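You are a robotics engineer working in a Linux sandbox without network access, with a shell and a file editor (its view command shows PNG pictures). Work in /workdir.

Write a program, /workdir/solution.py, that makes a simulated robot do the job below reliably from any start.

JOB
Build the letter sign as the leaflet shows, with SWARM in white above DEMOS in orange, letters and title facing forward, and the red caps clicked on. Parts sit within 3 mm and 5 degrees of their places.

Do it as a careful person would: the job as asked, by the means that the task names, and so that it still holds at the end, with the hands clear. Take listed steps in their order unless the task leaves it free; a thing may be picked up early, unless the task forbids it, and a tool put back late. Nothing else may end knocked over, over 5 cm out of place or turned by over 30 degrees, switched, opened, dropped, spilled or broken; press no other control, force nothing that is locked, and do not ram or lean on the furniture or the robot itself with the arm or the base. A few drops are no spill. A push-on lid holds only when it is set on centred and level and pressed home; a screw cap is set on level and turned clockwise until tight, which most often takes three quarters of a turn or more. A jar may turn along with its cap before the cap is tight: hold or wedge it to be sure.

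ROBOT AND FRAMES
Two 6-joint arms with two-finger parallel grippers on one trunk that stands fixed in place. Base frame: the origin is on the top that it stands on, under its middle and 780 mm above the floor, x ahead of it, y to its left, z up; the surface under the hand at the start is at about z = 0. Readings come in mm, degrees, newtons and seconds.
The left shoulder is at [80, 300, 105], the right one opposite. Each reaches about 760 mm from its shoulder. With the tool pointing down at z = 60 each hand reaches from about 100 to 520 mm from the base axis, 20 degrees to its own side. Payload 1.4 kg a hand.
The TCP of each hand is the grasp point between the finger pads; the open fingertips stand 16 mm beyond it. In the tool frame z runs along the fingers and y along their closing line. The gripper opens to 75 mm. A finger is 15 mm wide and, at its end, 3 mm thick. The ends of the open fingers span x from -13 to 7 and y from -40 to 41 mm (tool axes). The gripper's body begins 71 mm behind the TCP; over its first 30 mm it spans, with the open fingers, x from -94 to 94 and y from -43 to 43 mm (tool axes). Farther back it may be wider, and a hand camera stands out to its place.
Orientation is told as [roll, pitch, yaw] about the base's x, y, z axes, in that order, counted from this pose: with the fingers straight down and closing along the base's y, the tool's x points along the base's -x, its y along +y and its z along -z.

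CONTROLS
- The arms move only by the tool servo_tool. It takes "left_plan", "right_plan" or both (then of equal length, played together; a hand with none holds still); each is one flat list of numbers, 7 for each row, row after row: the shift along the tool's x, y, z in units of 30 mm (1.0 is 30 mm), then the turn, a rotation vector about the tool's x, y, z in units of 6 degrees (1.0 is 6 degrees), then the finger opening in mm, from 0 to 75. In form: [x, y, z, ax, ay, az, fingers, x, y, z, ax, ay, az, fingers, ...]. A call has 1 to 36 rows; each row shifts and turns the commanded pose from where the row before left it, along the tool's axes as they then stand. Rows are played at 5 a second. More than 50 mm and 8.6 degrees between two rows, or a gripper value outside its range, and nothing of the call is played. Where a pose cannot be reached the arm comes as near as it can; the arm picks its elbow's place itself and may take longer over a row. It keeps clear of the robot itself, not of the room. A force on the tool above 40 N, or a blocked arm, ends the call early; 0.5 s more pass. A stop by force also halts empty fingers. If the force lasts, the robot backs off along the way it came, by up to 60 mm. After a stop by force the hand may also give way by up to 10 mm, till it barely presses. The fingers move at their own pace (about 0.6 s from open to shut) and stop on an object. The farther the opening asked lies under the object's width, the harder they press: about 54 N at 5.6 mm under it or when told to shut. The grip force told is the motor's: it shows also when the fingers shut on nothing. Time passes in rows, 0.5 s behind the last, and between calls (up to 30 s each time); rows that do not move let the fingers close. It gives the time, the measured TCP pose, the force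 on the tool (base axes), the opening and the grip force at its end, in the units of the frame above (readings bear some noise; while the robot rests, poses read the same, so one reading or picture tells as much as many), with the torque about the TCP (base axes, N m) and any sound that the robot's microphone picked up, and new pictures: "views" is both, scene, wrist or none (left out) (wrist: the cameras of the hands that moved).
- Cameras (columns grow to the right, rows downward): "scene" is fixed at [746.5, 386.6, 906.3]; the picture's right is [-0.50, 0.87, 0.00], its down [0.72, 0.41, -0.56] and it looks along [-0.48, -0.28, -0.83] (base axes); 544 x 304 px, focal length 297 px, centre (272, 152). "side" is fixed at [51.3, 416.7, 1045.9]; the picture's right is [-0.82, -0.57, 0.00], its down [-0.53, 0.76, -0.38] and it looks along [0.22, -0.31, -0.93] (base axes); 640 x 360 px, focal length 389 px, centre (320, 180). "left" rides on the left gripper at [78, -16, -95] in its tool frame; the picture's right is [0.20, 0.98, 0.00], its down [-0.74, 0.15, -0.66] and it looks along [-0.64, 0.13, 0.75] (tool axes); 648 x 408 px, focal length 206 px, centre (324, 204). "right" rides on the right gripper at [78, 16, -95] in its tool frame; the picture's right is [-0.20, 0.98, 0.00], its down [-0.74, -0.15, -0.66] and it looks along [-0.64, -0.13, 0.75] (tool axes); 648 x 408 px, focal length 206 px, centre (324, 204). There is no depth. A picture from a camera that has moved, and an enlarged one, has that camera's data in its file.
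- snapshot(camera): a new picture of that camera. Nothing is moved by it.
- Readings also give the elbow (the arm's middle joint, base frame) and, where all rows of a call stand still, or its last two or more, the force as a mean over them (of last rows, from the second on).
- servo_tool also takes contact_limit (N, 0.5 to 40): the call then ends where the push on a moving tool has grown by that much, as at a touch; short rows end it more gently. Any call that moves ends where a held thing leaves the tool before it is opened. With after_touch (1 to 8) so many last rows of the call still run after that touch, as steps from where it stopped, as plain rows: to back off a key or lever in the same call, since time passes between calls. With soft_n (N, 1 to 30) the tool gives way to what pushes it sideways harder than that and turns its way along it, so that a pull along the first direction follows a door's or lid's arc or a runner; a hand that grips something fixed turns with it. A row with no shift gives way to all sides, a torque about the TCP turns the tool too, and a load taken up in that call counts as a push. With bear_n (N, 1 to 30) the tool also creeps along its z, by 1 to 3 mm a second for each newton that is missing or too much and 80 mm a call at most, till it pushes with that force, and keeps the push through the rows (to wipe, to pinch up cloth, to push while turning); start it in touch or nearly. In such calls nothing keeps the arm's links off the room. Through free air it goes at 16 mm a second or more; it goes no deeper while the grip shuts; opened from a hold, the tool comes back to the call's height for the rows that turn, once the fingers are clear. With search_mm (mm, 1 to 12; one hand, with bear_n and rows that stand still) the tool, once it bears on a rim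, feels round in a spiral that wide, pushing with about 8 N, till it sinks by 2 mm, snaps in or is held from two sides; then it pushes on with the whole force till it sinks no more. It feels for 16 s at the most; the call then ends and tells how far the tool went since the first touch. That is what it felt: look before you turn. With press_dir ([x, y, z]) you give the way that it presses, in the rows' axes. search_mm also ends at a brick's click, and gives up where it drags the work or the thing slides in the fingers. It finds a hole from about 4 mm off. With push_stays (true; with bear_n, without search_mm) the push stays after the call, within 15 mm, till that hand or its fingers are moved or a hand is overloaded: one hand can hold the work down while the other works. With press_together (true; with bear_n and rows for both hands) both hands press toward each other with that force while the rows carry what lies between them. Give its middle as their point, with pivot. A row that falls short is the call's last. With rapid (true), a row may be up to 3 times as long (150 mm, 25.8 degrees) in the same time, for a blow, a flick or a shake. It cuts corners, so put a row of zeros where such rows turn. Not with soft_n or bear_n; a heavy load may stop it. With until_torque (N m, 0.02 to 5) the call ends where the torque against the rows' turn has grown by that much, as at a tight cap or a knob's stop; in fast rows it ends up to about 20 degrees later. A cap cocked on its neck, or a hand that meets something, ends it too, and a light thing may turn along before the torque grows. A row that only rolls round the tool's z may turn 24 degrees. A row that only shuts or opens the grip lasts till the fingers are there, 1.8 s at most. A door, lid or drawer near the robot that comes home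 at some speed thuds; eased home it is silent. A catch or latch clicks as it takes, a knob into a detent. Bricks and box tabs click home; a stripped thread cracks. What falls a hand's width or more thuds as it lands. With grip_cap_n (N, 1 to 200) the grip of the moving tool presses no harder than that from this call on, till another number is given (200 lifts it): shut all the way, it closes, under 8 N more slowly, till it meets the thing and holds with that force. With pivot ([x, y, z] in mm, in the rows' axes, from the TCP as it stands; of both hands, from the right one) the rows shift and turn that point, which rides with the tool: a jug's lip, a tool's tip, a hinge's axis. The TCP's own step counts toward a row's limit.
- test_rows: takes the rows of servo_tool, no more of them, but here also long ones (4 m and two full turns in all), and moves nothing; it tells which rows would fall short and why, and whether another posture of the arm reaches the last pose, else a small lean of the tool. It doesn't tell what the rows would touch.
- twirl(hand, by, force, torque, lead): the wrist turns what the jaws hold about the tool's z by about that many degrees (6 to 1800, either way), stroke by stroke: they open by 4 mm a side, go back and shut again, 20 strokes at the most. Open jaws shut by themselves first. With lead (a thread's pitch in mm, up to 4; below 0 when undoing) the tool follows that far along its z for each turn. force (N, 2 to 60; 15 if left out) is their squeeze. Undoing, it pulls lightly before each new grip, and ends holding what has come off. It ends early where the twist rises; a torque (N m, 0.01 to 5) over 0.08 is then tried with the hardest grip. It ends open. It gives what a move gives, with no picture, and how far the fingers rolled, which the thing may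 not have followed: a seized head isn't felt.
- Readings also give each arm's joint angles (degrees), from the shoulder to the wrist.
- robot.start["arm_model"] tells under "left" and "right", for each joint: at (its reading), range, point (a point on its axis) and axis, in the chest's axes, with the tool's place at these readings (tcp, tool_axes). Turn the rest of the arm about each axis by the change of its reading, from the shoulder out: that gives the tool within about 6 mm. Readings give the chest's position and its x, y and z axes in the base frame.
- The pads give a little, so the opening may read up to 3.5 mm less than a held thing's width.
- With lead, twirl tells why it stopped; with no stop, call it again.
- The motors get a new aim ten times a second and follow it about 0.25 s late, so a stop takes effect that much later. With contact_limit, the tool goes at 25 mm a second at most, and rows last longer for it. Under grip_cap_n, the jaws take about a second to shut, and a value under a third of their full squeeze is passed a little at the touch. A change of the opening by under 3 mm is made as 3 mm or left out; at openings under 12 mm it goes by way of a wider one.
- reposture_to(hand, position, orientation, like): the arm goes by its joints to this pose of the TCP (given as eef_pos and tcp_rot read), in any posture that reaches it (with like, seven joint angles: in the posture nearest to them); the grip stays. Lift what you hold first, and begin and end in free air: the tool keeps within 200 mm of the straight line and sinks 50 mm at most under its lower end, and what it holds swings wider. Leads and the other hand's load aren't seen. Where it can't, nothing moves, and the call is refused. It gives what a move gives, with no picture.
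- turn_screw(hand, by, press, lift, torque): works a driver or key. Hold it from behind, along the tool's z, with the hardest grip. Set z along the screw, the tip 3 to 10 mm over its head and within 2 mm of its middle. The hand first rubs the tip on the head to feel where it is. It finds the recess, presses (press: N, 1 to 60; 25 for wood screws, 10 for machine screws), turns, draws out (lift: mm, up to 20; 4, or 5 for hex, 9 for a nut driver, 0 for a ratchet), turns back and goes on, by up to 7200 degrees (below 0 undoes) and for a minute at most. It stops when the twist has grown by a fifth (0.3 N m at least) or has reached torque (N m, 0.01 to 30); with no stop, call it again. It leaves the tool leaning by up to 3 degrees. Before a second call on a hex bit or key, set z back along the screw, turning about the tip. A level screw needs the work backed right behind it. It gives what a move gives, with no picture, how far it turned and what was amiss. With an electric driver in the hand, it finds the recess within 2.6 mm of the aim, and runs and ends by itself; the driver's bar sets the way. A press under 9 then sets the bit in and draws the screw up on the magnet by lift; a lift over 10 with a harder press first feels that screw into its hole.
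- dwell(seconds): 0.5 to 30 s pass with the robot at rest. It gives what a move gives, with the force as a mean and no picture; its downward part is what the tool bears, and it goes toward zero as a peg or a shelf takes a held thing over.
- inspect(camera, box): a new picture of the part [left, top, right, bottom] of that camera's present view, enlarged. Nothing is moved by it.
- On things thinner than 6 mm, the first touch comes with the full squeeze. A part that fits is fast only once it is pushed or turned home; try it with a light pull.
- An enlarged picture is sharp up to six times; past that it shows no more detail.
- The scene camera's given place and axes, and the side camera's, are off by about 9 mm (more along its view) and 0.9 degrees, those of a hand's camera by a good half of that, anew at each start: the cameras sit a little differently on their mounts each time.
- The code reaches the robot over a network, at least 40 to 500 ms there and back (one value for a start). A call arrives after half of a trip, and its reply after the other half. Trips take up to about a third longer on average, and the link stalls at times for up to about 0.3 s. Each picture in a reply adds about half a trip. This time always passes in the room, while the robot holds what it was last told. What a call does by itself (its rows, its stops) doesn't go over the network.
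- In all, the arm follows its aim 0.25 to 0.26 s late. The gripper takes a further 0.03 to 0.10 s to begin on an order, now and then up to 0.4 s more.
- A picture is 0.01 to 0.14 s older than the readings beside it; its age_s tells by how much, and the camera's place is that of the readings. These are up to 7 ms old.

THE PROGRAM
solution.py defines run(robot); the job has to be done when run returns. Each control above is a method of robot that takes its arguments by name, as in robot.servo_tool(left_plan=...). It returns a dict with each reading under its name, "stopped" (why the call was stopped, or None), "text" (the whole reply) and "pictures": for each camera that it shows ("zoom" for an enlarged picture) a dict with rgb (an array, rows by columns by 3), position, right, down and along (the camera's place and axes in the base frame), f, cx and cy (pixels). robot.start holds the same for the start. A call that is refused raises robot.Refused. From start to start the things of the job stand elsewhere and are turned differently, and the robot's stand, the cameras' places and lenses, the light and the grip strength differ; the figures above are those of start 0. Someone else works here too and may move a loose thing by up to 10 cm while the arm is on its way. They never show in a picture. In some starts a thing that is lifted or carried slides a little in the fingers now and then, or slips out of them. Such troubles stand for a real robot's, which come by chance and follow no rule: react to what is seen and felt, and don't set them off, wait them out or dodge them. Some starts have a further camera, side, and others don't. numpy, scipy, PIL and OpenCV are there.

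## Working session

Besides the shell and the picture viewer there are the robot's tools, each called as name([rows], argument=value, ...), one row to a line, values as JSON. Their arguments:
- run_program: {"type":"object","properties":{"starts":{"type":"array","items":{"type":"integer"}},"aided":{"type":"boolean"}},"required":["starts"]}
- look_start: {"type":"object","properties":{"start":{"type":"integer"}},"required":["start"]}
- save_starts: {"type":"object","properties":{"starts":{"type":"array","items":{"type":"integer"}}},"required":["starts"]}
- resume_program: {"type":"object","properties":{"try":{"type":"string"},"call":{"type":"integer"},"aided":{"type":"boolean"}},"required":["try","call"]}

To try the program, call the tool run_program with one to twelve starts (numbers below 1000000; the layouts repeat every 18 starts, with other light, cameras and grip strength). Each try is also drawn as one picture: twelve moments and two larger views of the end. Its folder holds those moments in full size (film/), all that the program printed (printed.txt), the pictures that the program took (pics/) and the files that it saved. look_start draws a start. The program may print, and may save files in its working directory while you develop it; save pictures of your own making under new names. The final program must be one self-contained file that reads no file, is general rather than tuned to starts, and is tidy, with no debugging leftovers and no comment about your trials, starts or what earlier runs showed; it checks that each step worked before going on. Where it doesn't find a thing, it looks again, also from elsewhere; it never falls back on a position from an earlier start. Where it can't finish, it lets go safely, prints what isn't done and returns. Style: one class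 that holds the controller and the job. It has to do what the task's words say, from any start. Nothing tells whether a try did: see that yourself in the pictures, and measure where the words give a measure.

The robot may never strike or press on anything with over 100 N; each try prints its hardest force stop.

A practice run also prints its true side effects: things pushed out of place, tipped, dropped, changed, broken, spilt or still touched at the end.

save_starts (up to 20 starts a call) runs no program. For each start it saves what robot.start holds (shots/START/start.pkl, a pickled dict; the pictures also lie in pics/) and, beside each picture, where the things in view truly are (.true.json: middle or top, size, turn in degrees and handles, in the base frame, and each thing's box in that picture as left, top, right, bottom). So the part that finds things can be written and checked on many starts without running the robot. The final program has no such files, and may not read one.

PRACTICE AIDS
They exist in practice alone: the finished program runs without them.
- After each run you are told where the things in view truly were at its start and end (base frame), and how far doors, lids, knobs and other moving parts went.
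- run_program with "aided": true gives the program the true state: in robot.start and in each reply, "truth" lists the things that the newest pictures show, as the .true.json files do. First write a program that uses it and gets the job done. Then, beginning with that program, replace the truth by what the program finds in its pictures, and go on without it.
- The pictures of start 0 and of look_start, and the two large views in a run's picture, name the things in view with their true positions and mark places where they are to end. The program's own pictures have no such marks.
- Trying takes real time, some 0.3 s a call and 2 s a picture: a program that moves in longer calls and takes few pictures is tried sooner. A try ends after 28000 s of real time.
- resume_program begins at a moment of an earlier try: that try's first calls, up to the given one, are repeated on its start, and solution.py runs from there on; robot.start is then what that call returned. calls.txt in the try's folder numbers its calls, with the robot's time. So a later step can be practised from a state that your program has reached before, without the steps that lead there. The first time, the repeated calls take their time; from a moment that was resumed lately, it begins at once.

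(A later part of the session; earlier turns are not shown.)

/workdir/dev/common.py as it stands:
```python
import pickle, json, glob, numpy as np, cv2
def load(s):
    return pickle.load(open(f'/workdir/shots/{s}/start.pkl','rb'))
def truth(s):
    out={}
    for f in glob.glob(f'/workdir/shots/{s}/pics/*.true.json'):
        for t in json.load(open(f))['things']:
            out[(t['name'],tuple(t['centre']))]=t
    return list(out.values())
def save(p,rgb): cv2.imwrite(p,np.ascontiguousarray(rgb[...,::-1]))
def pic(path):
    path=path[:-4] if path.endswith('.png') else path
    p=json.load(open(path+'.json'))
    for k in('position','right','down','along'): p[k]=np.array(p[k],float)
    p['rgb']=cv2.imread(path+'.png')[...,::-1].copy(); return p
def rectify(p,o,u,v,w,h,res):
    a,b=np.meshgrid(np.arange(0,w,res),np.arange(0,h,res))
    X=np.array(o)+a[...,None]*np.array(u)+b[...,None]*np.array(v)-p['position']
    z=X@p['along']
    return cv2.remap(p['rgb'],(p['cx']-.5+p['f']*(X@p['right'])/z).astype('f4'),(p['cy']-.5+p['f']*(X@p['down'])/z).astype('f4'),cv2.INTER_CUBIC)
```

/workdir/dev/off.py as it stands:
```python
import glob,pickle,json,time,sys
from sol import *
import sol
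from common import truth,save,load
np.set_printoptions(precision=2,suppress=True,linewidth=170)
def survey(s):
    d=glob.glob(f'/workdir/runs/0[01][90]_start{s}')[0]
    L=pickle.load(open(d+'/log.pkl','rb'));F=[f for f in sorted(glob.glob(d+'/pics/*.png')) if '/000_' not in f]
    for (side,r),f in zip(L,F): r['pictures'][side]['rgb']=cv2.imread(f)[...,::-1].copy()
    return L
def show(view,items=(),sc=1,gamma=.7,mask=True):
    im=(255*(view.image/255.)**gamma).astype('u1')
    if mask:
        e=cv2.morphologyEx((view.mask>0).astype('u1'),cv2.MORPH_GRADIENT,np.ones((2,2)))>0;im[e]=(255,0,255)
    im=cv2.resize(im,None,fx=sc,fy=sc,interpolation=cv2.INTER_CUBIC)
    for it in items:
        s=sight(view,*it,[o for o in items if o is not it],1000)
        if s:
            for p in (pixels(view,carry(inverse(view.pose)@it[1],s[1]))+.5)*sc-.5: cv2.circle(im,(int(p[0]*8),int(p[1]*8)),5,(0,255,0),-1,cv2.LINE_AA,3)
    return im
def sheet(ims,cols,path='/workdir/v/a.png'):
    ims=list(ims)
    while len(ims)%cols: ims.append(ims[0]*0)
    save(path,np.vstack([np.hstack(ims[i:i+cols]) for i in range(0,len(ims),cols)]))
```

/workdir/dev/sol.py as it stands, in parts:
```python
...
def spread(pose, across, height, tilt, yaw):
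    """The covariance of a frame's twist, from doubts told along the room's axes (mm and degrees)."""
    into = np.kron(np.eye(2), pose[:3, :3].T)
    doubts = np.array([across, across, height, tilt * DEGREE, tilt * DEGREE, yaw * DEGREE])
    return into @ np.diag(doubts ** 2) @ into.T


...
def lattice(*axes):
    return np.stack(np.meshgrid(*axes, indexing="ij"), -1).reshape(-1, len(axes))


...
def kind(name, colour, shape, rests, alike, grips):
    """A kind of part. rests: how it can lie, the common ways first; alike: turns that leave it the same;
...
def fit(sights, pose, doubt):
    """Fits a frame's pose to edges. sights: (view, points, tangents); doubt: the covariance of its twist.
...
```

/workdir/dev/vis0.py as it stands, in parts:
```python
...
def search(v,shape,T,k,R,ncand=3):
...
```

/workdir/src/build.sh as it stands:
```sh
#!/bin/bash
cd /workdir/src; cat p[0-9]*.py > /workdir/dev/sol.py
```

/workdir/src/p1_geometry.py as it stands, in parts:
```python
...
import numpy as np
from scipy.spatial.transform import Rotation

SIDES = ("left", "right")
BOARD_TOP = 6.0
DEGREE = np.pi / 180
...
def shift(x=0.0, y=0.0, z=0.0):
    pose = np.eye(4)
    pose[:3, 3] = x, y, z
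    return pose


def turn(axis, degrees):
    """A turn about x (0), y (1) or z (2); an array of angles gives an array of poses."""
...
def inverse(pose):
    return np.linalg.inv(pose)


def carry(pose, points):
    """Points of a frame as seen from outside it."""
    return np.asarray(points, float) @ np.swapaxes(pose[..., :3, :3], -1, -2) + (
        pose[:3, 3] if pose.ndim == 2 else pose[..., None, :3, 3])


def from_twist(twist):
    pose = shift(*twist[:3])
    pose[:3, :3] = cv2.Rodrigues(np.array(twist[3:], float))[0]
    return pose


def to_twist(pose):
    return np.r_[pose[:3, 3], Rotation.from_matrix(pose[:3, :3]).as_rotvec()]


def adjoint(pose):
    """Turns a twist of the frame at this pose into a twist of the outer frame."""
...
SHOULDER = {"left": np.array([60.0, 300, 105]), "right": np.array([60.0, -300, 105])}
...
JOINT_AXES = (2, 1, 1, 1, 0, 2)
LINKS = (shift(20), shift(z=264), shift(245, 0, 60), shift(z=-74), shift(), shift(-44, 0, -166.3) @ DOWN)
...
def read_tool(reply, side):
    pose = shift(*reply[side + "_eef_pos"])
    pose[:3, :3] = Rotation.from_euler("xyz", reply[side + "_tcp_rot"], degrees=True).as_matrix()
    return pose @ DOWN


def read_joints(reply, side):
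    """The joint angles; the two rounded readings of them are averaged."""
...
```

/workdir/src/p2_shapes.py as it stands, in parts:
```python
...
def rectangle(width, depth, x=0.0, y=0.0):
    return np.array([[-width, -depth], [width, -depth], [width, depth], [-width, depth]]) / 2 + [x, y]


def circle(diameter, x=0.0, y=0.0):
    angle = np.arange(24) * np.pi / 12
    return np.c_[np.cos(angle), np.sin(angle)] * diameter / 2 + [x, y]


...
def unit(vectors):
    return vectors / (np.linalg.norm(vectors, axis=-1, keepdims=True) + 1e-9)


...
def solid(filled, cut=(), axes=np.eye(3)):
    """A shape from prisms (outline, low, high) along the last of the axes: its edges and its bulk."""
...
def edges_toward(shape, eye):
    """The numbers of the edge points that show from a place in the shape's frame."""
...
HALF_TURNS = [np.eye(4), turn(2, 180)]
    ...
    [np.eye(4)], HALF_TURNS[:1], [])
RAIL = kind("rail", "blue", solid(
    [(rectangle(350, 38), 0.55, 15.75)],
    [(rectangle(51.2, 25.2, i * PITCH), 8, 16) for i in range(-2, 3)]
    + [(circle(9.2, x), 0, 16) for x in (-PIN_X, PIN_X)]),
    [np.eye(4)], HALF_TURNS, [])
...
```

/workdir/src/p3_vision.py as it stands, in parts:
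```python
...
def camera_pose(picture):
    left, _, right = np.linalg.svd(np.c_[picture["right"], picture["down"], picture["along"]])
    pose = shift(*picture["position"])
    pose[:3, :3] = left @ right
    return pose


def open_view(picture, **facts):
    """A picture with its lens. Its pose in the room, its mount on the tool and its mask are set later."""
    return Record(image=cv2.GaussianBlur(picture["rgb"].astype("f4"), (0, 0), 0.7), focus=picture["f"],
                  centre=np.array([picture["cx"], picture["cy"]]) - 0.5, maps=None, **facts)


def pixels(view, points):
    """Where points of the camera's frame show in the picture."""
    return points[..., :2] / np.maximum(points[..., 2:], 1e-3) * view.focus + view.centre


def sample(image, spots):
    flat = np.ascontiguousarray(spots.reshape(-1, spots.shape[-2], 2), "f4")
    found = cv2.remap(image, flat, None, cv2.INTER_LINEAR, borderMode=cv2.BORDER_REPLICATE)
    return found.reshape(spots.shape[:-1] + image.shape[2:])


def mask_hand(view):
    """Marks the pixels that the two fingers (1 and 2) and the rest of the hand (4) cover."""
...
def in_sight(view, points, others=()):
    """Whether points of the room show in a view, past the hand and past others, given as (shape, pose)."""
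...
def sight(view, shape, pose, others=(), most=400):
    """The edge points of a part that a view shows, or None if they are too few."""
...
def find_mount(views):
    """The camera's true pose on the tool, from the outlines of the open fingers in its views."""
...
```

View /workdir/v/a.png

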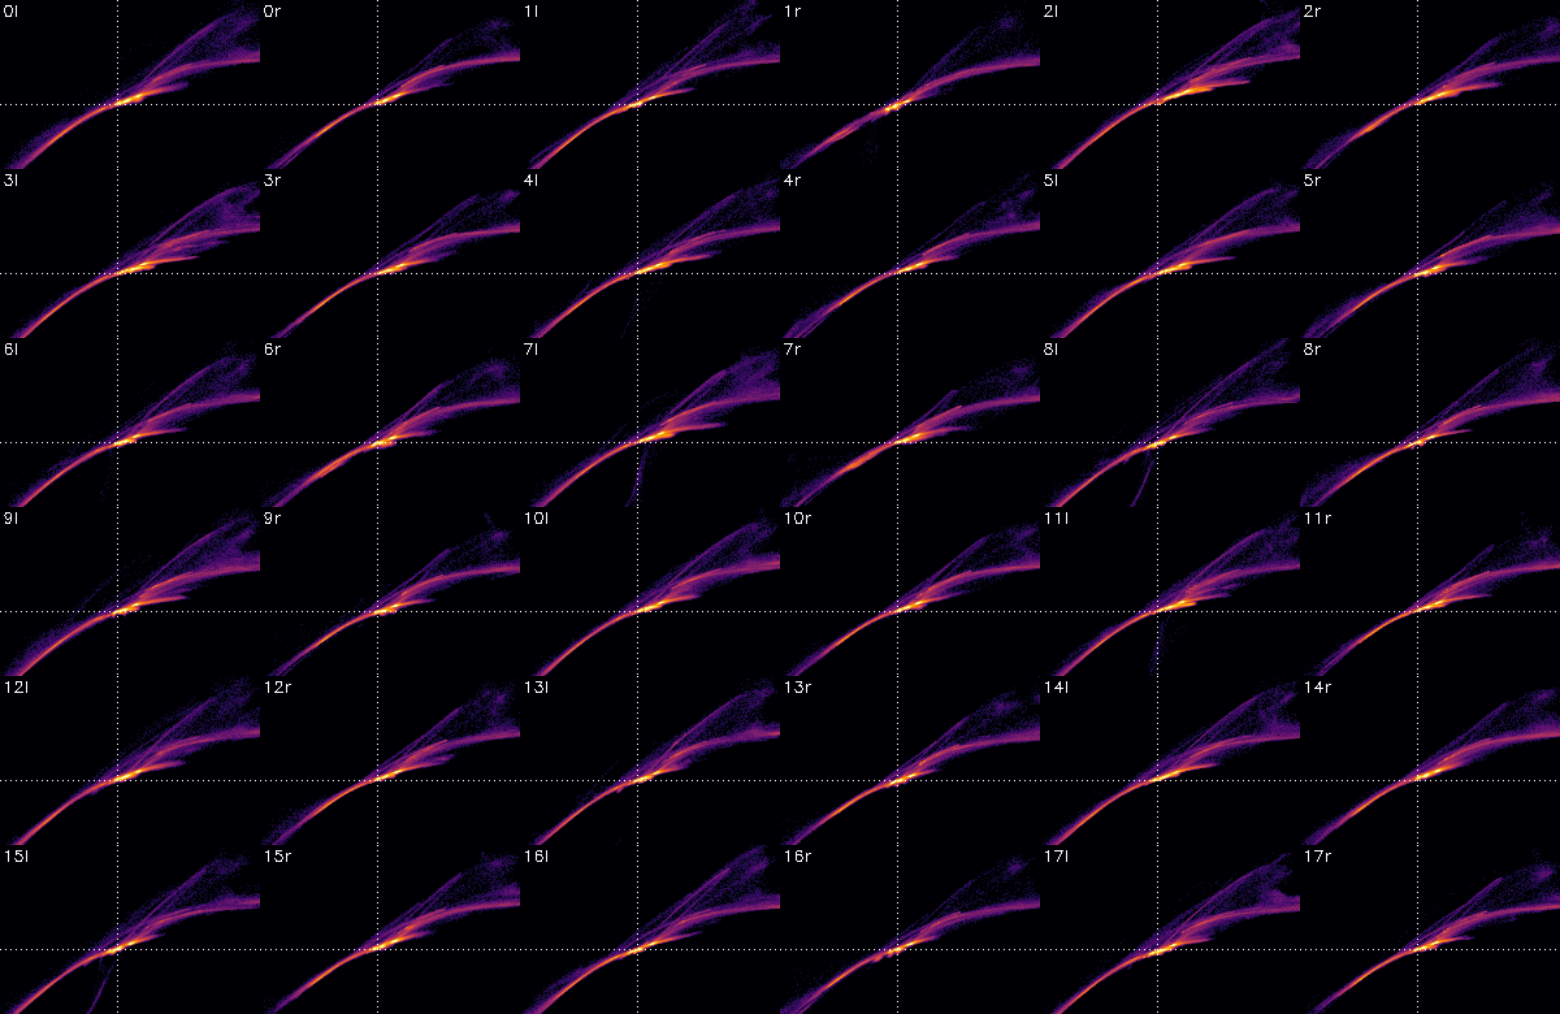

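```bash
cd /workdir/src; cat > p4_search.py <<'EOF'

# ---------------------------------------------------------------- colours and searching

def ramp(value, low, high):
    return np.clip((value - low) / (high - low), 0, 1)


def likeness(rgb, colour):
    """How well picture values suit a colour, from 0 to 1."""
    red, green, blue = np.moveaxis(np.log(rgb + 10), -1, 0)
    warm, rosy = red - blue, red - green
    vivid = ramp(rosy - 0.22 * warm, 0.08, 0.2) * ramp(warm, 0.2, 0.5)
    if colour == "blue":
        return ramp(warm, -0.2, -0.45)
    if colour == "red":
        return vivid * ramp(rosy - 0.66 * warm, -0.08, 0.08)
    if colour == "orange":
        return vivid * ramp(rosy - 0.7 * warm, 0.1, -0.1)
    if colour == "wood":
        return ramp(warm, 0.13, 0.27) * (1 - vivid)
    plain = (1 - vivid) * ramp(warm, -0.7, -0.4)
    if colour == "white":
        return plain * ramp(blue, np.log(70), np.log(170))
    return plain * ramp(warm, 0.3, 0.12) * ramp(blue, np.log(240), np.log(170))


def white_balance(views):
    """The gains that make the table's cloth grey."""
    values = np.log(np.concatenate([view.image[view.mask == 0][::20] for view in views]) + 10)
    tints = values - values[:, 1:2]
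    dull = (values[:, 1] > np.log(50)) & (abs(tints).max(1) < 0.3)
    warm = tints[dull, 0] - tints[dull, 2]
    return np.exp(-np.median(tints[dull][warm < np.percentile(warm, 70)], 0)).astype("f4")


def ground_grid(step):
    return lattice(np.arange(100, 520, step), np.arange(-500, 700, step), [0.0]).reshape(len(range(100, 520, step)), -1, 3)


def ground_map(view, points, colour):
    """A view's colour on a level grid, and how much it counts there."""
    local = carry(inverse(view.pose), points)
    spots = pixels(view, local)
    weight = (sample(view.mask, spots) == 0) * ramp(local[..., 2], 20, 40)
    distance = np.linalg.norm(local, axis=-1)
    weight *= ramp((view.pose[2, 3] - points[..., 2]) / distance, 0.3, 0.8) * (250 / distance).clip(0, 1)
    return likeness(sample(view.image, spots), colour), weight.astype("f4")


def mean_map(views, points, colour):
    values, weights = np.swapaxes([ground_map(view, points, colour) for view in views], 0, 1)
    return (values * weights).sum(0) / (weights.sum(0) + 0.05)


def outline_pose(points, height):
    """The pose of the smallest rectangle round level points, with x along its length, and its size."""
    (x, y), (length, width), angle = cv2.minAreaRect(points[:, :2].astype("f4"))
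    if length < width:
        length, width, angle = width, length, angle + 90
    return shift(x, y, height) @ turn(2, angle % 180 - 180), length, width

EOF
cat > p5_state.py <<'EOF'

# ---------------------------------------------------------------- the robot and its job

def doubts(mm, degrees):
    return np.diag(np.r_[np.broadcast_to(mm, 3), np.broadcast_to(degrees, 3) * DEGREE] ** 2)


JOINT_OFFSETS = (0.5, 0.6, 0.6, 2.5, 1.2, 2.5)
WANDER = doubts(0.6, 0.17)
PICTURE_FLOOR = doubts(0.15, 0.2)


class SignBuilder:
    """Arms and parts are frames in one tree, and one Kalman filter holds the doubts about all of them."""

    def __init__(self, robot):
        self.robot, self.reply = robot, robot.start
        self.frames, self.doubt = [], np.zeros((0, 0))
        self.arms = {side: self.add_arm(side) for side in SIDES}
        self.parts, self.board = [], None

    # ------------------------------------------------------------ what is known

    def add_frame(self, parent, step, doubt, **facts):
        """A frame's pose is its parent's, then its step as planned or read, then its error as estimated."""
        count = len(self.doubt)
        frame = Record(parent=parent, step=step, error=np.eye(4), slot=slice(count, count + 6), **facts)
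        self.doubt = np.pad(self.doubt, (0, 6))
        self.doubt[frame.slot, frame.slot] = doubt
        self.frames.append(frame)
        return frame

    def add_arm(self, side):
        links = [self.add_frame(None, shift(*SHOULDER[side]), doubts(6, 0.5))]
        for axis, offset in zip(JOINT_AXES, JOINT_OFFSETS):
            links.append(self.add_frame(links[-1], None, doubts(0.3, 0.1 + offset * np.eye(3)[axis])))
        flange = self.add_frame(links[-1], LINKS[-1], doubts(1, 0.5))
        arm = Record(side=side, links=links[1:], flange=flange, tool=self.add_frame(flange, np.eye(4), WANDER),
                     aim=read_tool(self.reply, side), joints=np.zeros(6), opening=75, mount=None, gains=1, holds=None)
        self.set_joints(arm, read_joints(self.reply, side))
        return arm

    def set_joints(self, arm, joints):
        """Takes a reading in. What was seen of the tool's wander fades with the way that the arm went."""
        for link, before, axis, angle in zip(arm.links, (np.eye(4), *LINKS), JOINT_AXES, joints):
            link.step = before @ turn(axis, angle)
        kept, slot = np.exp(-np.linalg.norm(joints - arm.joints) / 30), arm.tool.slot
        arm.joints, arm.tool.error = joints, from_twist(to_twist(arm.tool.error) * kept)
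        self.doubt[slot] *= kept
        self.doubt[:, slot] *= kept
        self.doubt[slot, slot] += (1 - kept ** 2) * WANDER

    def pose(self, frame):
        local = frame.step @ frame.error
        return local if frame.parent is None else self.pose(frame.parent) @ local

    def lever(self, frame):
        """How the errors of all frames turn into a twist of this one."""
        lever, below = np.zeros((6, len(self.doubt))), np.eye(4)
        while frame is not None:
            lever[:, frame.slot] = adjoint(inverse(below))
            below, frame = frame.step @ frame.error @ below, frame.parent
        return lever

    def correct(self, change):
        for frame in self.frames:
            frame.error = frame.error @ from_twist(change[frame.slot])

    def settle(self, part, parent, pose, doubt):
        """Lets a part ride on another frame from now on, at this pose in the room."""
        part.parent, part.error = parent, np.eye(4)
        part.step = pose if parent is None else inverse(self.pose(parent)) @ pose
        self.doubt[part.slot] = self.doubt[:, part.slot] = 0
        self.doubt[part.slot, part.slot] = doubt

    def add_part(self, kind, pose, doubt):
        self.parts.append(self.add_frame(None, pose, doubt, kind=kind, missed=0))
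        return self.parts[-1]

    def bodies(self, without=()):
        return [(part.kind.shape, self.pose(part)) for part in self.parts if not any(part is other for other in without)]

    def measure(self, view, part):
        """Fits one part to the newest view of an arm, and learns from it if the fit is good.
        Gives the share of its edges that were found, or None if the view shows too little of it."""
        tool, pose = view.arm.tool, self.pose(part)
        view.pose = self.pose(tool) @ view.mount
        seen = sight(view, part.kind.shape, pose, self.bodies([part, self.board]))
        if seen is None:
            return None
        lever = self.lever(part) - adjoint(inverse(pose) @ self.pose(tool)) @ self.lever(tool)
        reach = self.doubt @ lever.T
        found = fit([seen], pose, lever @ reach + PICTURE_FLOOR)
        support = found.support[0].mean()
        if support > 0.3:
            soften = inverse(np.eye(6) + found.information @ PICTURE_FLOOR)
            information, pull = soften @ found.information, soften @ found.pull
            gain = reach @ inverse(np.eye(6) + information @ lever @ reach)
            self.correct(gain @ pull)
            self.doubt -= gain @ information @ reach.T
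            self.doubt = (self.doubt + self.doubt.T) / 2
            view.pose = self.pose(tool) @ view.mount
        return support

    def revisit(self, view):
        """Sets the arm's frames back to the moment of a view."""
        self.set_joints(view.arm, view.joints)
        view.pose = self.pose(view.arm.tool) @ view.mount

    def align_views(self, views):
        """Calibrates the arms roughly, so that the blue and the wood lie in the same places in all views."""
        prior, total = inverse(self.doubt), np.zeros(len(self.doubt))
        for blur in (3, 3, 2, 2, 1.2, 1.2, 0.8, 0.8):
            levers, information, pull = [], prior.copy(), -prior @ total
            for view in views:
                self.revisit(view)
                levers.append(adjoint(self.pose(view.arm.tool)) @ self.lever(view.arm.tool))
            levers = np.vstack(levers)
            for colour, height in (("blue", BOARD_TOP + 11), ("wood", BOARD_TOP)):
                points = ground_grid(7) + [0, 0, height]
                values, weights, slopes = [], [], []
                for view in views:
                    value, weight = ground_map(view, points, colour)
                    shown = cv2.GaussianBlur((weight > 0).astype("f4"), None, blur)
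                    value = cv2.GaussianBlur(value * (weight > 0), None, blur) / (shown + 1e-6)
                    rays = points - view.pose[:3, 3]
                    slope = np.dstack([*np.gradient(value, 7), 0 * value])
                    slope[..., 2] = -(slope * rays).sum(2) / rays[..., 2]
                    values.append(value.ravel())
                    weights.append((weight * ramp(shown, 0.7, 0.95)).ravel())
                    slopes.append(np.dstack([slope, np.cross(points, slope)]).reshape(-1, 6))
                values, weights, slopes = np.array(values), np.array(weights), np.array(slopes)
                gaps = values - (values * weights).sum(0) / (weights.sum(0) + 1e-6)
                weights = weights / (1 + (gaps / 0.25) ** 2)
                gaps = values - (values * weights).sum(0) / (weights.sum(0) + 1e-6)
                weighted = slopes * weights[..., None]
                shared = np.hstack(weighted) / np.sqrt(weights.sum(0) + 1e-6)[:, None]
                own = block_diag(*np.swapaxes(weighted, 1, 2) @ slopes)
                information += levers.T @ (own - shared.T @ shared) @ levers
                pull += levers.T @ np.einsum("vgi,vg->vi", weighted, gaps).ravel()
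            change = np.linalg.solve(information, pull)
            self.correct(change)
            total += change
        self.doubt = inverse(information)
        for view in views:
            self.revisit(view)

EOF
sed -i 's/^from scipy.spatial.transform import Rotation/from scipy.linalg import block_diag\nfrom scipy.spatial.transform import Rotation/' p1_geometry.py
./build.sh; cd ../dev; cat >> off.py <<'EOF'
def prepared(s):
    L=survey(s);B=SignBuilder(Record(start=load(s)));V=[]
    for side,arm in B.arms.items():
        W=[open_view(r['pictures'][k],opening=r[k+'_opening'],arm=arm,joints=read_joints(r,k),mount=inverse(read_tool(r,k))@camera_pose(r['pictures'][k])) for k,r in L if k==side]
        arm.mount=find_mount(W)
        for v in W: v.mount=arm.mount;mask_hand(v)
        arm.gains=white_balance(W)
        for v in W: v.image*=arm.gains;B.revisit(v)
        V+=W
    return B,V
EOF
cat > t4.py <<'EOF'
from off import *
ims=[]
for s in map(int,sys.argv[1:]):
    B,V=prepared(s)
    def pic():
        G=ground_grid(3);return (np.dstack([mean_map(V,G+[0,0,6],'wood'),mean_map(V,G+[0,0,12],'grey')*.7,mean_map(V,G+[0,0,20],'blue')])*255).astype('u1')
    ims.append(pic());t=time.time();B.align_views(V);t=time.time()-t;ims.append(pic())
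    A=B.lever(V[3].arm.tool);print(s,round(t,1),np.sqrt(np.diag(A@B.doubt@A.T))*[1,1,1,57,57,57],B.arms['left'].gains)
sheet(ims,4)
EOF
export OMP_NUM_THREADS=1 OPENBLAS_NUM_THREADS=1; python3 t4.py 0 1 2 3 4 5 6 7 8 9 10 11
```

```text
0 0.8 [2.43 2.54 2.59 0.54 0.49 0.35] [0.96 1.   1.09]
1 0.7 [2.37 2.36 2.31 0.49 0.47 0.33] [1.   1.   1.01]
2 0.8 [2.37 2.42 2.39 0.49 0.47 0.34] [0.88 1.   1.17]
3 0.8 [2.25 2.33 2.29 0.47 0.45 0.32] [0.96 1.   1.16]
4 0.8 [2.5  2.43 2.7  0.53 0.47 0.35] [0.96 1.   1.09]
5 0.8 [2.24 2.19 2.17 0.46 0.45 0.31] [0.97 1.   1.11]
6 0.8 [2.43 2.69 2.91 0.57 0.49 0.35] [1.   1.   1.09]
7 0.7 [2.49 2.57 2.58 0.54 0.49 0.36] [0.95 1.   1.13]
8 0.7 [2.51 2.71 3.01 0.58 0.48 0.35] [1.02 1.   1.04]
9 0.7 [2.58 2.79 2.72 0.56 0.5  0.37] [0.99 1.   1.08]
10 0.7 [2.33 2.47 2.6  0.53 0.48 0.33] [0.96 1.   1.12]
11 0.7 [2.42 2.51 2.57 0.53 0.48 0.34] [0.95 1.   1.13]
```

View /workdir/v/a.png

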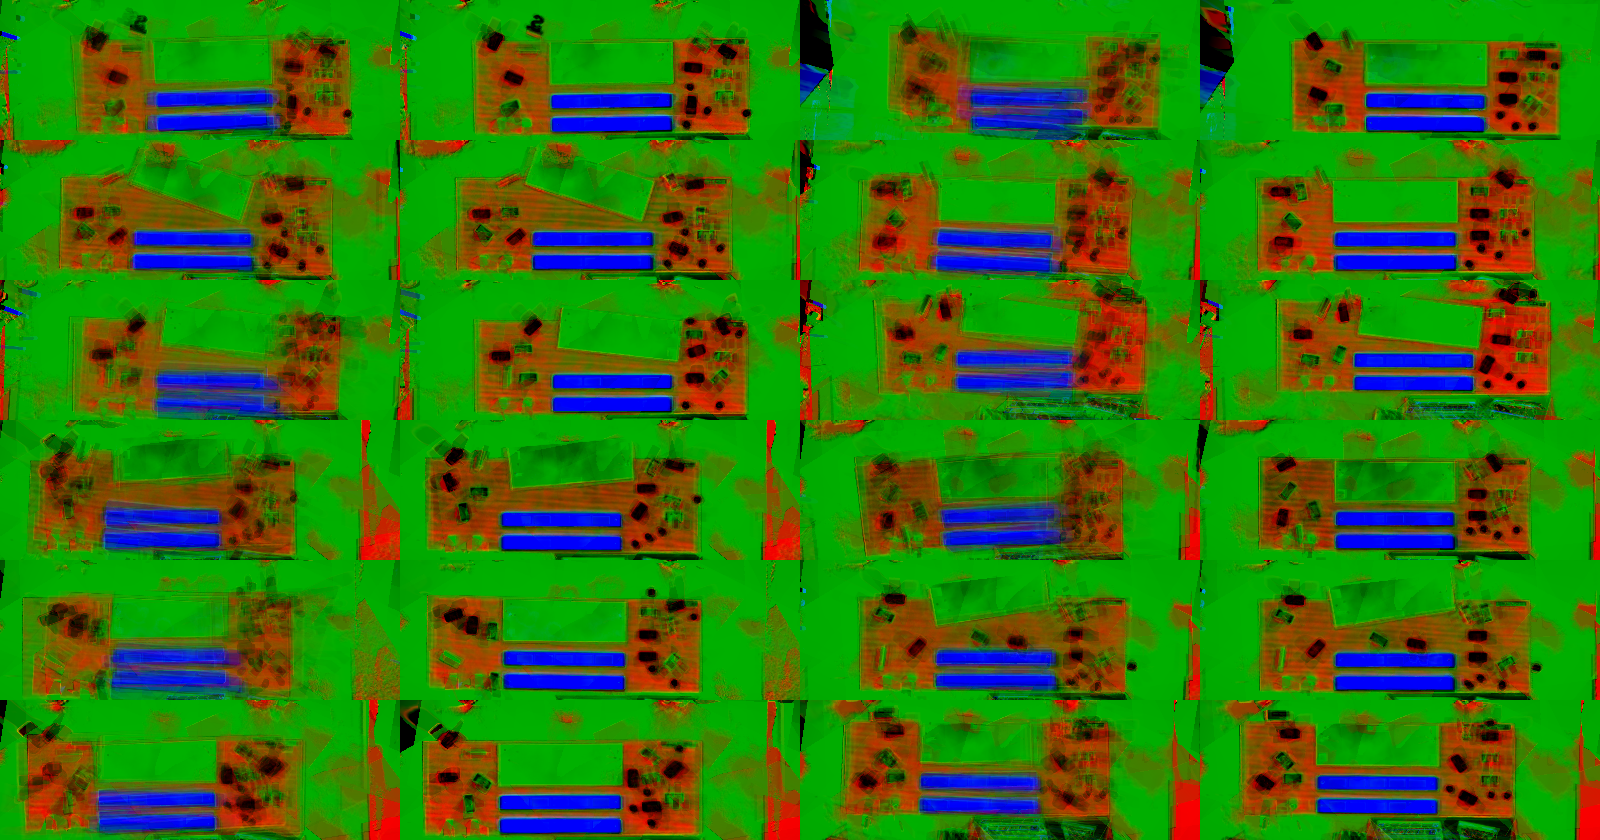

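```bash
cd /workdir/src; python3 - <<'EOF'
p='p4_search.py';s=open(p).read()
s=s.replace("return ramp(warm, 0.13, 0.27) * (1 - vivid)","return ramp(warm, 0.08, 0.2) * ramp(red, np.log(70), np.log(130)) * (1 - vivid)")
s=s[:s.index("def outline_pose")]
s+='''COLOURS = ("blue", "red", "orange", "white", "grey", "wood")
TILE = 30.0
TILE_PLACES = lattice(*[np.arange(-12.5, 15, 5)] * 2, [0.0])


def evidence(view):
    """Half-size maps for and against an edge in each of eight directions, and for and against each colour."""
    if view.maps is None:
        across, down = (cv2.Sobel(view.image, -1, *order, scale=1 / 8) for order in ((1, 0), (0, 1)))
        level = cv2.blur(view.image.max(2), (5, 5)) + 25
        double = (across ** 2 - down ** 2).sum(2), 2 * (across * down).sum(2)
        power = np.hypot(*double) + 1e-6
        strength = power / (power + (0.04 * level) ** 2)
        edges = np.array([cv2.dilate(strength * ramp((double[0] * np.cos(angle) + double[1] * np.sin(angle)) / power,
                                                     0.55, 0.9), np.ones((3, 3))) for angle in np.arange(8, dtype="f4") * np.pi / 4])
        edges = np.array([cv2.blur(edge, (3, 3))[::2, ::2] for edge in edges])
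        colours = np.array([likeness(view.image[::2, ::2], colour) for colour in COLOURS])
        maps = np.concatenate([edges - 0.4 * edges.mean(0) - 0.25, colours - 0.5]) * (view.mask[::2, ::2] == 0)
        view.maps = (maps * 100).astype("i1")
    return view.maps


def outlook(shape, eye):
    """A fixed number of a shape's edge points as they show from about this direction."""
    key = tuple((unit(eye - shape.middle) * 4).round())
    if key not in shape.outlooks:
        chosen = edges_toward(shape, shape.middle + unit(np.array(key) + 0.1) * (250 + shape.radius))
        shape.outlooks[key] = np.random.default_rng(0).choice(chosen, 40, replace=len(chosen) < 40)
    return shape.outlooks[key]


def votes(view, kind, poses):
    """What a view says for each of these poses, shifted to each place of a tile."""
    shape, maps = kind.shape, evidence(view)
    local = inverse(view.pose) @ poses
    chosen = np.array([outlook(shape, eye) for eye in inverse(local)[:, :3, 3]])
    points = carry(local, shape.points[chosen])
    along = pixels(view, carry(local, shape.points[chosen] + shape.tangents[chosen])) - pixels(view, points)
    layers = np.round(np.arctan2(along[..., 0], -along[..., 1]) * 8 / np.pi).astype("i4") % 8
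    core = carry(local, np.random.default_rng(0).choice(shape.core, 12))
    layers = np.c_[layers, np.full(core.shape[:2], 8 + COLOURS.index(kind.colour), "i4")]
    points, places = np.concatenate([points, core], 1).astype("f4"), (TILE_PLACES @ view.pose[:3, :3]).astype("f4")
    x, y, z = (points[:, None, :, i] + places[:, i, None] for i in range(3))
    scale = np.float32(view.focus / 2) / np.maximum(z, 1)
    column = (x * scale + np.float32(view.centre[0] / 2 + 0.5)).clip(0, maps.shape[2] - 1).astype("i4")
    row = (y * scale + np.float32(view.centre[1] / 2 + 0.5)).clip(0, maps.shape[1] - 1).astype("i4")
    return maps.take((layers[:, None] * maps.shape[1] + row) * maps.shape[2] + column).mean(2, "f4") / 100


def best_views(views, points, count, others=()):
    """The views that show these points most fully and largest, each with its worth."""
    worth = [in_sight(view, points, others).mean() ** 2
             * min(1.2, view.focus / np.linalg.norm(points.mean(0) - view.pose[:3, 3])) for view in views]
    return [(views[i], worth[i]) for i in np.argsort(worth)[::-1][:count] if worth[i] > 0.3 * max(max(worth), 0.1)]


def judge(views, kind, pose, doubt, others):
    """Fits a part to the views that show it best. The score, up to 1, tells how well edges and colour agree."""
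    core = np.random.default_rng(0).choice(kind.shape.core, 30)
    views = [view for view, _ in best_views(views, carry(pose, core), 5, others)]
    sights = [seen for seen in (sight(view, kind.shape, pose, others, 160) for view in views) if seen]
    if not sights:
        return Record(kind=kind, pose=pose, score=0, views=0)
    found = fit(sights, pose, doubt)
    core = carry(found.pose, core)
    colour = np.concatenate([likeness(sample(view.image, pixels(view, carry(inverse(view.pose), core))), kind.colour)
                             [in_sight(view, core, others)] for view in views] + [[0]])
    score = np.concatenate(found.support).mean() * (0.4 + 0.6 * ramp(colour.mean(), 0.1, 0.6))
    return Record(kind=kind, pose=found.pose, score=score, views=len(sights))

'''
open(p,'w').write(s)
p='p2_shapes.py';s=open(p).read()
s=s.replace('RAIL = kind(','BOARD = kind("board", "wood", solid([(rectangle(795, 276), 0, BOARD_TOP)]), [np.eye(4)], HALF_TURNS, [])\nRAIL = kind(')
open(p,'w').write(s)
EOF
cat > p6_find.py <<'EOF'
    # ------------------------------------------------------------ finding the parts

    def ground(self, x, y):
        """The height of the board or the table."""
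        if self.board is None:
            return BOARD_TOP
        local = carry(inverse(self.pose(self.board)), [x, y, 0])
        return BOARD_TOP * (abs(local[:2]) < BOARD.shape.size[:2] / 2).all()

    def candidates(self, views, kind, tiles, rests, others, count):
        """The likeliest poses of a kind of part in these tiles, from a coarse search."""
        step = np.degrees(6.5 / np.linalg.norm(kind.shape.size[:2] / 2))
        poses = np.concatenate([turn(2, np.arange(0, 360 / (1 if i else len(kind.alike)), min(step, 15))) @ rest
                                for i, rest in enumerate(kind.rests[:rests])])
        found = []
        for x, y in tiles:
            there = shift(x, y, 0 if kind is BOARD else self.ground(x, y))
            probes = carry(there, lattice([-1, 0, 1], [-1, 0, 1], [0.5]) * [20, 20, kind.shape.size[2]])
            chosen = best_views(views, probes, 4 if kind.shape.radius < 100 else 7, others)
            if chosen:
                scores = sum(worth * votes(view, kind, there @ poses) for view, worth in chosen)
                scores /= sum(worth for _, worth in chosen) + 0.3
                for i in np.argsort(-scores.max(1))[:3]:
                    found.append((scores[i].max(), shift(*TILE_PLACES[scores[i].argmax()]) @ there @ poses[i]))
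        kept = []
        for _, pose in sorted(found, key=lambda entry: -entry[0]):
            corners = carry(pose, kind.shape.middle + np.diag(kind.shape.size) / 2)
            if len(kept) < count and all(abs(corners - other).max() > 12 for other, _ in kept):
                kept.append((corners, pose))
        return [pose for _, pose in kept]

    def coloured_tiles(self, views, colour, tiles):
        """The tiles in which the views agree on this colour somewhere just over the ground."""
        points = tiles[:, None] @ np.eye(2, 3) + lattice([-10, 0, 10], [-10, 0, 10], [12, 22, 36])
        return tiles[mean_map(views, points, colour).max(1) > 0.5]

    def calibrate(self, views):
        for view in views:
            self.revisit(view)
            for part in sorted(self.parts, key=lambda part: -part.kind.shape.radius * (part is not self.board)):
                view.support = self.measure(view, part)

EOF
./build.sh; cd ../dev; cat > t5.py <<'EOF'
from off import *
ims=[]
for s in map(int,sys.argv[1:]):
    B,V=prepared(s);B.align_views(V);T=truth(s);t=time.time();[evidence(v) for v in V];t0=time.time()-t;t=time.time()
    tiles=lattice(np.arange(120,500,TILE),np.arange(-450,660,TILE))
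    C=B.candidates(V,RAIL,B.coloured_tiles(V,'blue',tiles),1,[],8)
    J=sorted([judge(V,RAIL,p,spread(p,3,1,.5,1),[]) for p in C],key=lambda j:-j.score)
    print(s,round(t0,1),round(time.time()-t,1),[(round(j.score,2),*j.pose[:2,3].round()) for j in J][:5].__repr__().replace('np.float64',''))
    a=J[0];b=[j for j in J if abs(j.pose[0,3]-a.pose[0,3])>30][0]
    for j in (a,b):
        p=shift(*j.pose[:2,3],6)@turn(2,np.degrees(np.arctan2(j.pose[1,0],j.pose[0,0])));B.add_part(RAIL,p,spread(p,3,.05,.03,1))
    t=time.time();B.calibrate(V);B.calibrate(V);t=time.time()-t
    mid=(a.pose+b.pose)[:2,3]/2
    tl=tiles[(abs(tiles-mid+[85,-20])<[40,70]).all(1)];t1=time.time()
    C=B.candidates(V,BOARD,tl,1,[],4);J=sorted([judge(V,BOARD,p,spread(p,4,.5,.2,1),B.bodies()) for p in C],key=lambda j:-j.score)
    print('   board',round(t,1),round(time.time()-t1,1),[round(float(j.score),2) for j in J],J[0].pose[:2,3]-mid,[round(float(v.support or 0),2) for v in V])
    G=lattice(np.arange(120,500,1.5),np.arange(-480,480,1.5),[6.]).reshape(-1,640,3)+[0,mid[1],0]
    acc=0;ww=0
    for v in V:
        _,w=ground_map(v,G,'wood');acc=acc+sample(v.image,pixels(v,carry(inverse(v.pose),G)))*w[...,None];ww=ww+w[...,None]
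    im=(acc/(ww+1e-3)).clip(0,255).astype('u1');q=(carry(J[0].pose,np.c_[rectangle(795,276),np.zeros(4)])[:,:2]-G[0,0,:2])[:,::-1]/1.5
    for x in q: cv2.circle(im,tuple(int(round(a)) for a in x),2,(255,0,0),-1)
    ims.append(im)
sheet(ims,2)
EOF
export OMP_NUM_THREADS=1 OPENBLAS_NUM_THREADS=1; python3 t5.py 0 1 5 6 9 11 15 16
```

```text
0 0.8 1.5 [((0.48), (399.0), (135.0)), ((0.47), (468.0), (135.0)), ((0.4), (468.0), (74.0)), ((0.37), (398.0), (196.0)), ((0.36), (398.0), (183.0))]
   board 0.4 0.7 [0.3, 0.3, 0.18, 0.17] [-78.71 -10.96] [0.49, 0.54, 0.0, 0.69, 0.74, 0.3, 0.65, 0.19, 0.24, 0.19, 0.38, 0.46, 0.39, 0.49, 0.33, 0.37]
1 0.8 1.6 [((0.47), (472.0), (174.0)), ((0.37), (402.0), (177.0)), ((0.33), (470.0), (226.0)), ((0.28), (468.0), (204.0)), ((0.27), (401.0), (196.0))]
   board 0.4 0.7 [0.28, 0.27, 0.17, 0.16] [-75.69  -3.31] [0.54, 0.66, 0.65, 0.39, 0.48, 0.37, 0.42, 0.35, 0.35, 0.24, 0.42, 0.0, 0.45, 0.42, 0.41, 0.37]
5 0.7 1.6 [((0.57), (338.0), (134.0)), ((0.56), (338.0), (134.0)), ((0.55), (406.0), (133.0)), ((0.47), (406.0), (133.0)), ((0.44), (407.0), (191.0))]
   board 0.5 0.6 [0.25, 0.17, 0.16, 0.14] [-77.59  -4.47] [0.63, 0.75, 0.85, 0.66, 0.74, 0.65, 0.68, 0.39, 0.0, 0.4, 0.48, 0.58, 0.49, 0.5, 0.46, 0.0]
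6 0.7 1.4 [((0.56), (398.0), (-18.0)), ((0.5), (469.0), (-19.0)), ((0.43), (398.0), (40.0)), ((0.42), (398.0), (-77.0)), ((0.36), (468.0), (-79.0))]
   board 0.4 0.6 [0.34, 0.13, 0.09, 0.06] [-75.52   0.54] [0.88, 0.0, 0.0, 0.25, 0.45, 0.76, 0.67, 0.0, 0.22, 0.34, 0.69, 0.87, 0.66, 0.64, 0.25, 0.37]
9 0.7 1.2 [((0.47), (471.0), (81.0)), ((0.44), (402.0), (79.0)), ((0.39), (470.0), (20.0)), ((0.39), (471.0), (137.0)), ((0.35), (401.0), (20.0))]
   board 0.4 0.8 [0.3, 0.3, 0.12, 0.12] [-77.71  -4.99] [0.73, 0.84, 0.0, 0.32, 0.77, 0.6, 0.64, 0.0, 0.18, 0.27, 0.42, 0.4, 0.44, 0.36, 0.35, 0.34]
11 0.8 1.8 [((0.5), (350.0), (32.0)), ((0.49), (419.0), (33.0)), ((0.4), (420.0), (85.0)), ((0.38), (419.0), (-25.0)), ((0.38), (350.0), (86.0))]
   board 0.5 0.9 [0.25, 0.24, 0.2, 0.19] [-75.6   -1.26] [0.72, 0.77, 0.0, 0.7, 0.72, 0.57, 0.64, 0.83, 0.0, 0.26, 0.44, 0.49, 0.43, 0.44, 0.41, 0.43]
15 0.7 1.5 [((0.47), (402.0), (-21.0)), ((0.46), (402.0), (-22.0)), ((0.38), (402.0), (-80.0)), ((0.37), (402.0), (36.0)), ((0.37), (402.0), (37.0))]
   board 0.4 0.8 [0.15, 0.1, 0.08, 0.08] [-76.05  90.01] [0.16, 0.0, 0.0, 0.22, 0.36, 0.63, 0.41, 0.53, 0.0, 0.24, 0.35, 0.14, 0.33, 0.37, 0.54, 0.34]
16 0.8 1.7 [((0.55), (387.0), (206.0)), ((0.55), (388.0), (206.0)), ((0.53), (452.0), (158.0)), ((0.39), (388.0), (263.0)), ((0.37), (452.0), (209.0))]
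   board 0.5 0.9 [0.24, 0.23, 0.21, 0.21] [-64.92 -12.4 ] [0.51, 0.3, 0.0, 0.62, 0.73, 0.61, 0.7, 0.29, 0.0, 0.32, 0.45, 0.55, 0.45, 0.56, 0.39, 0.0]
```

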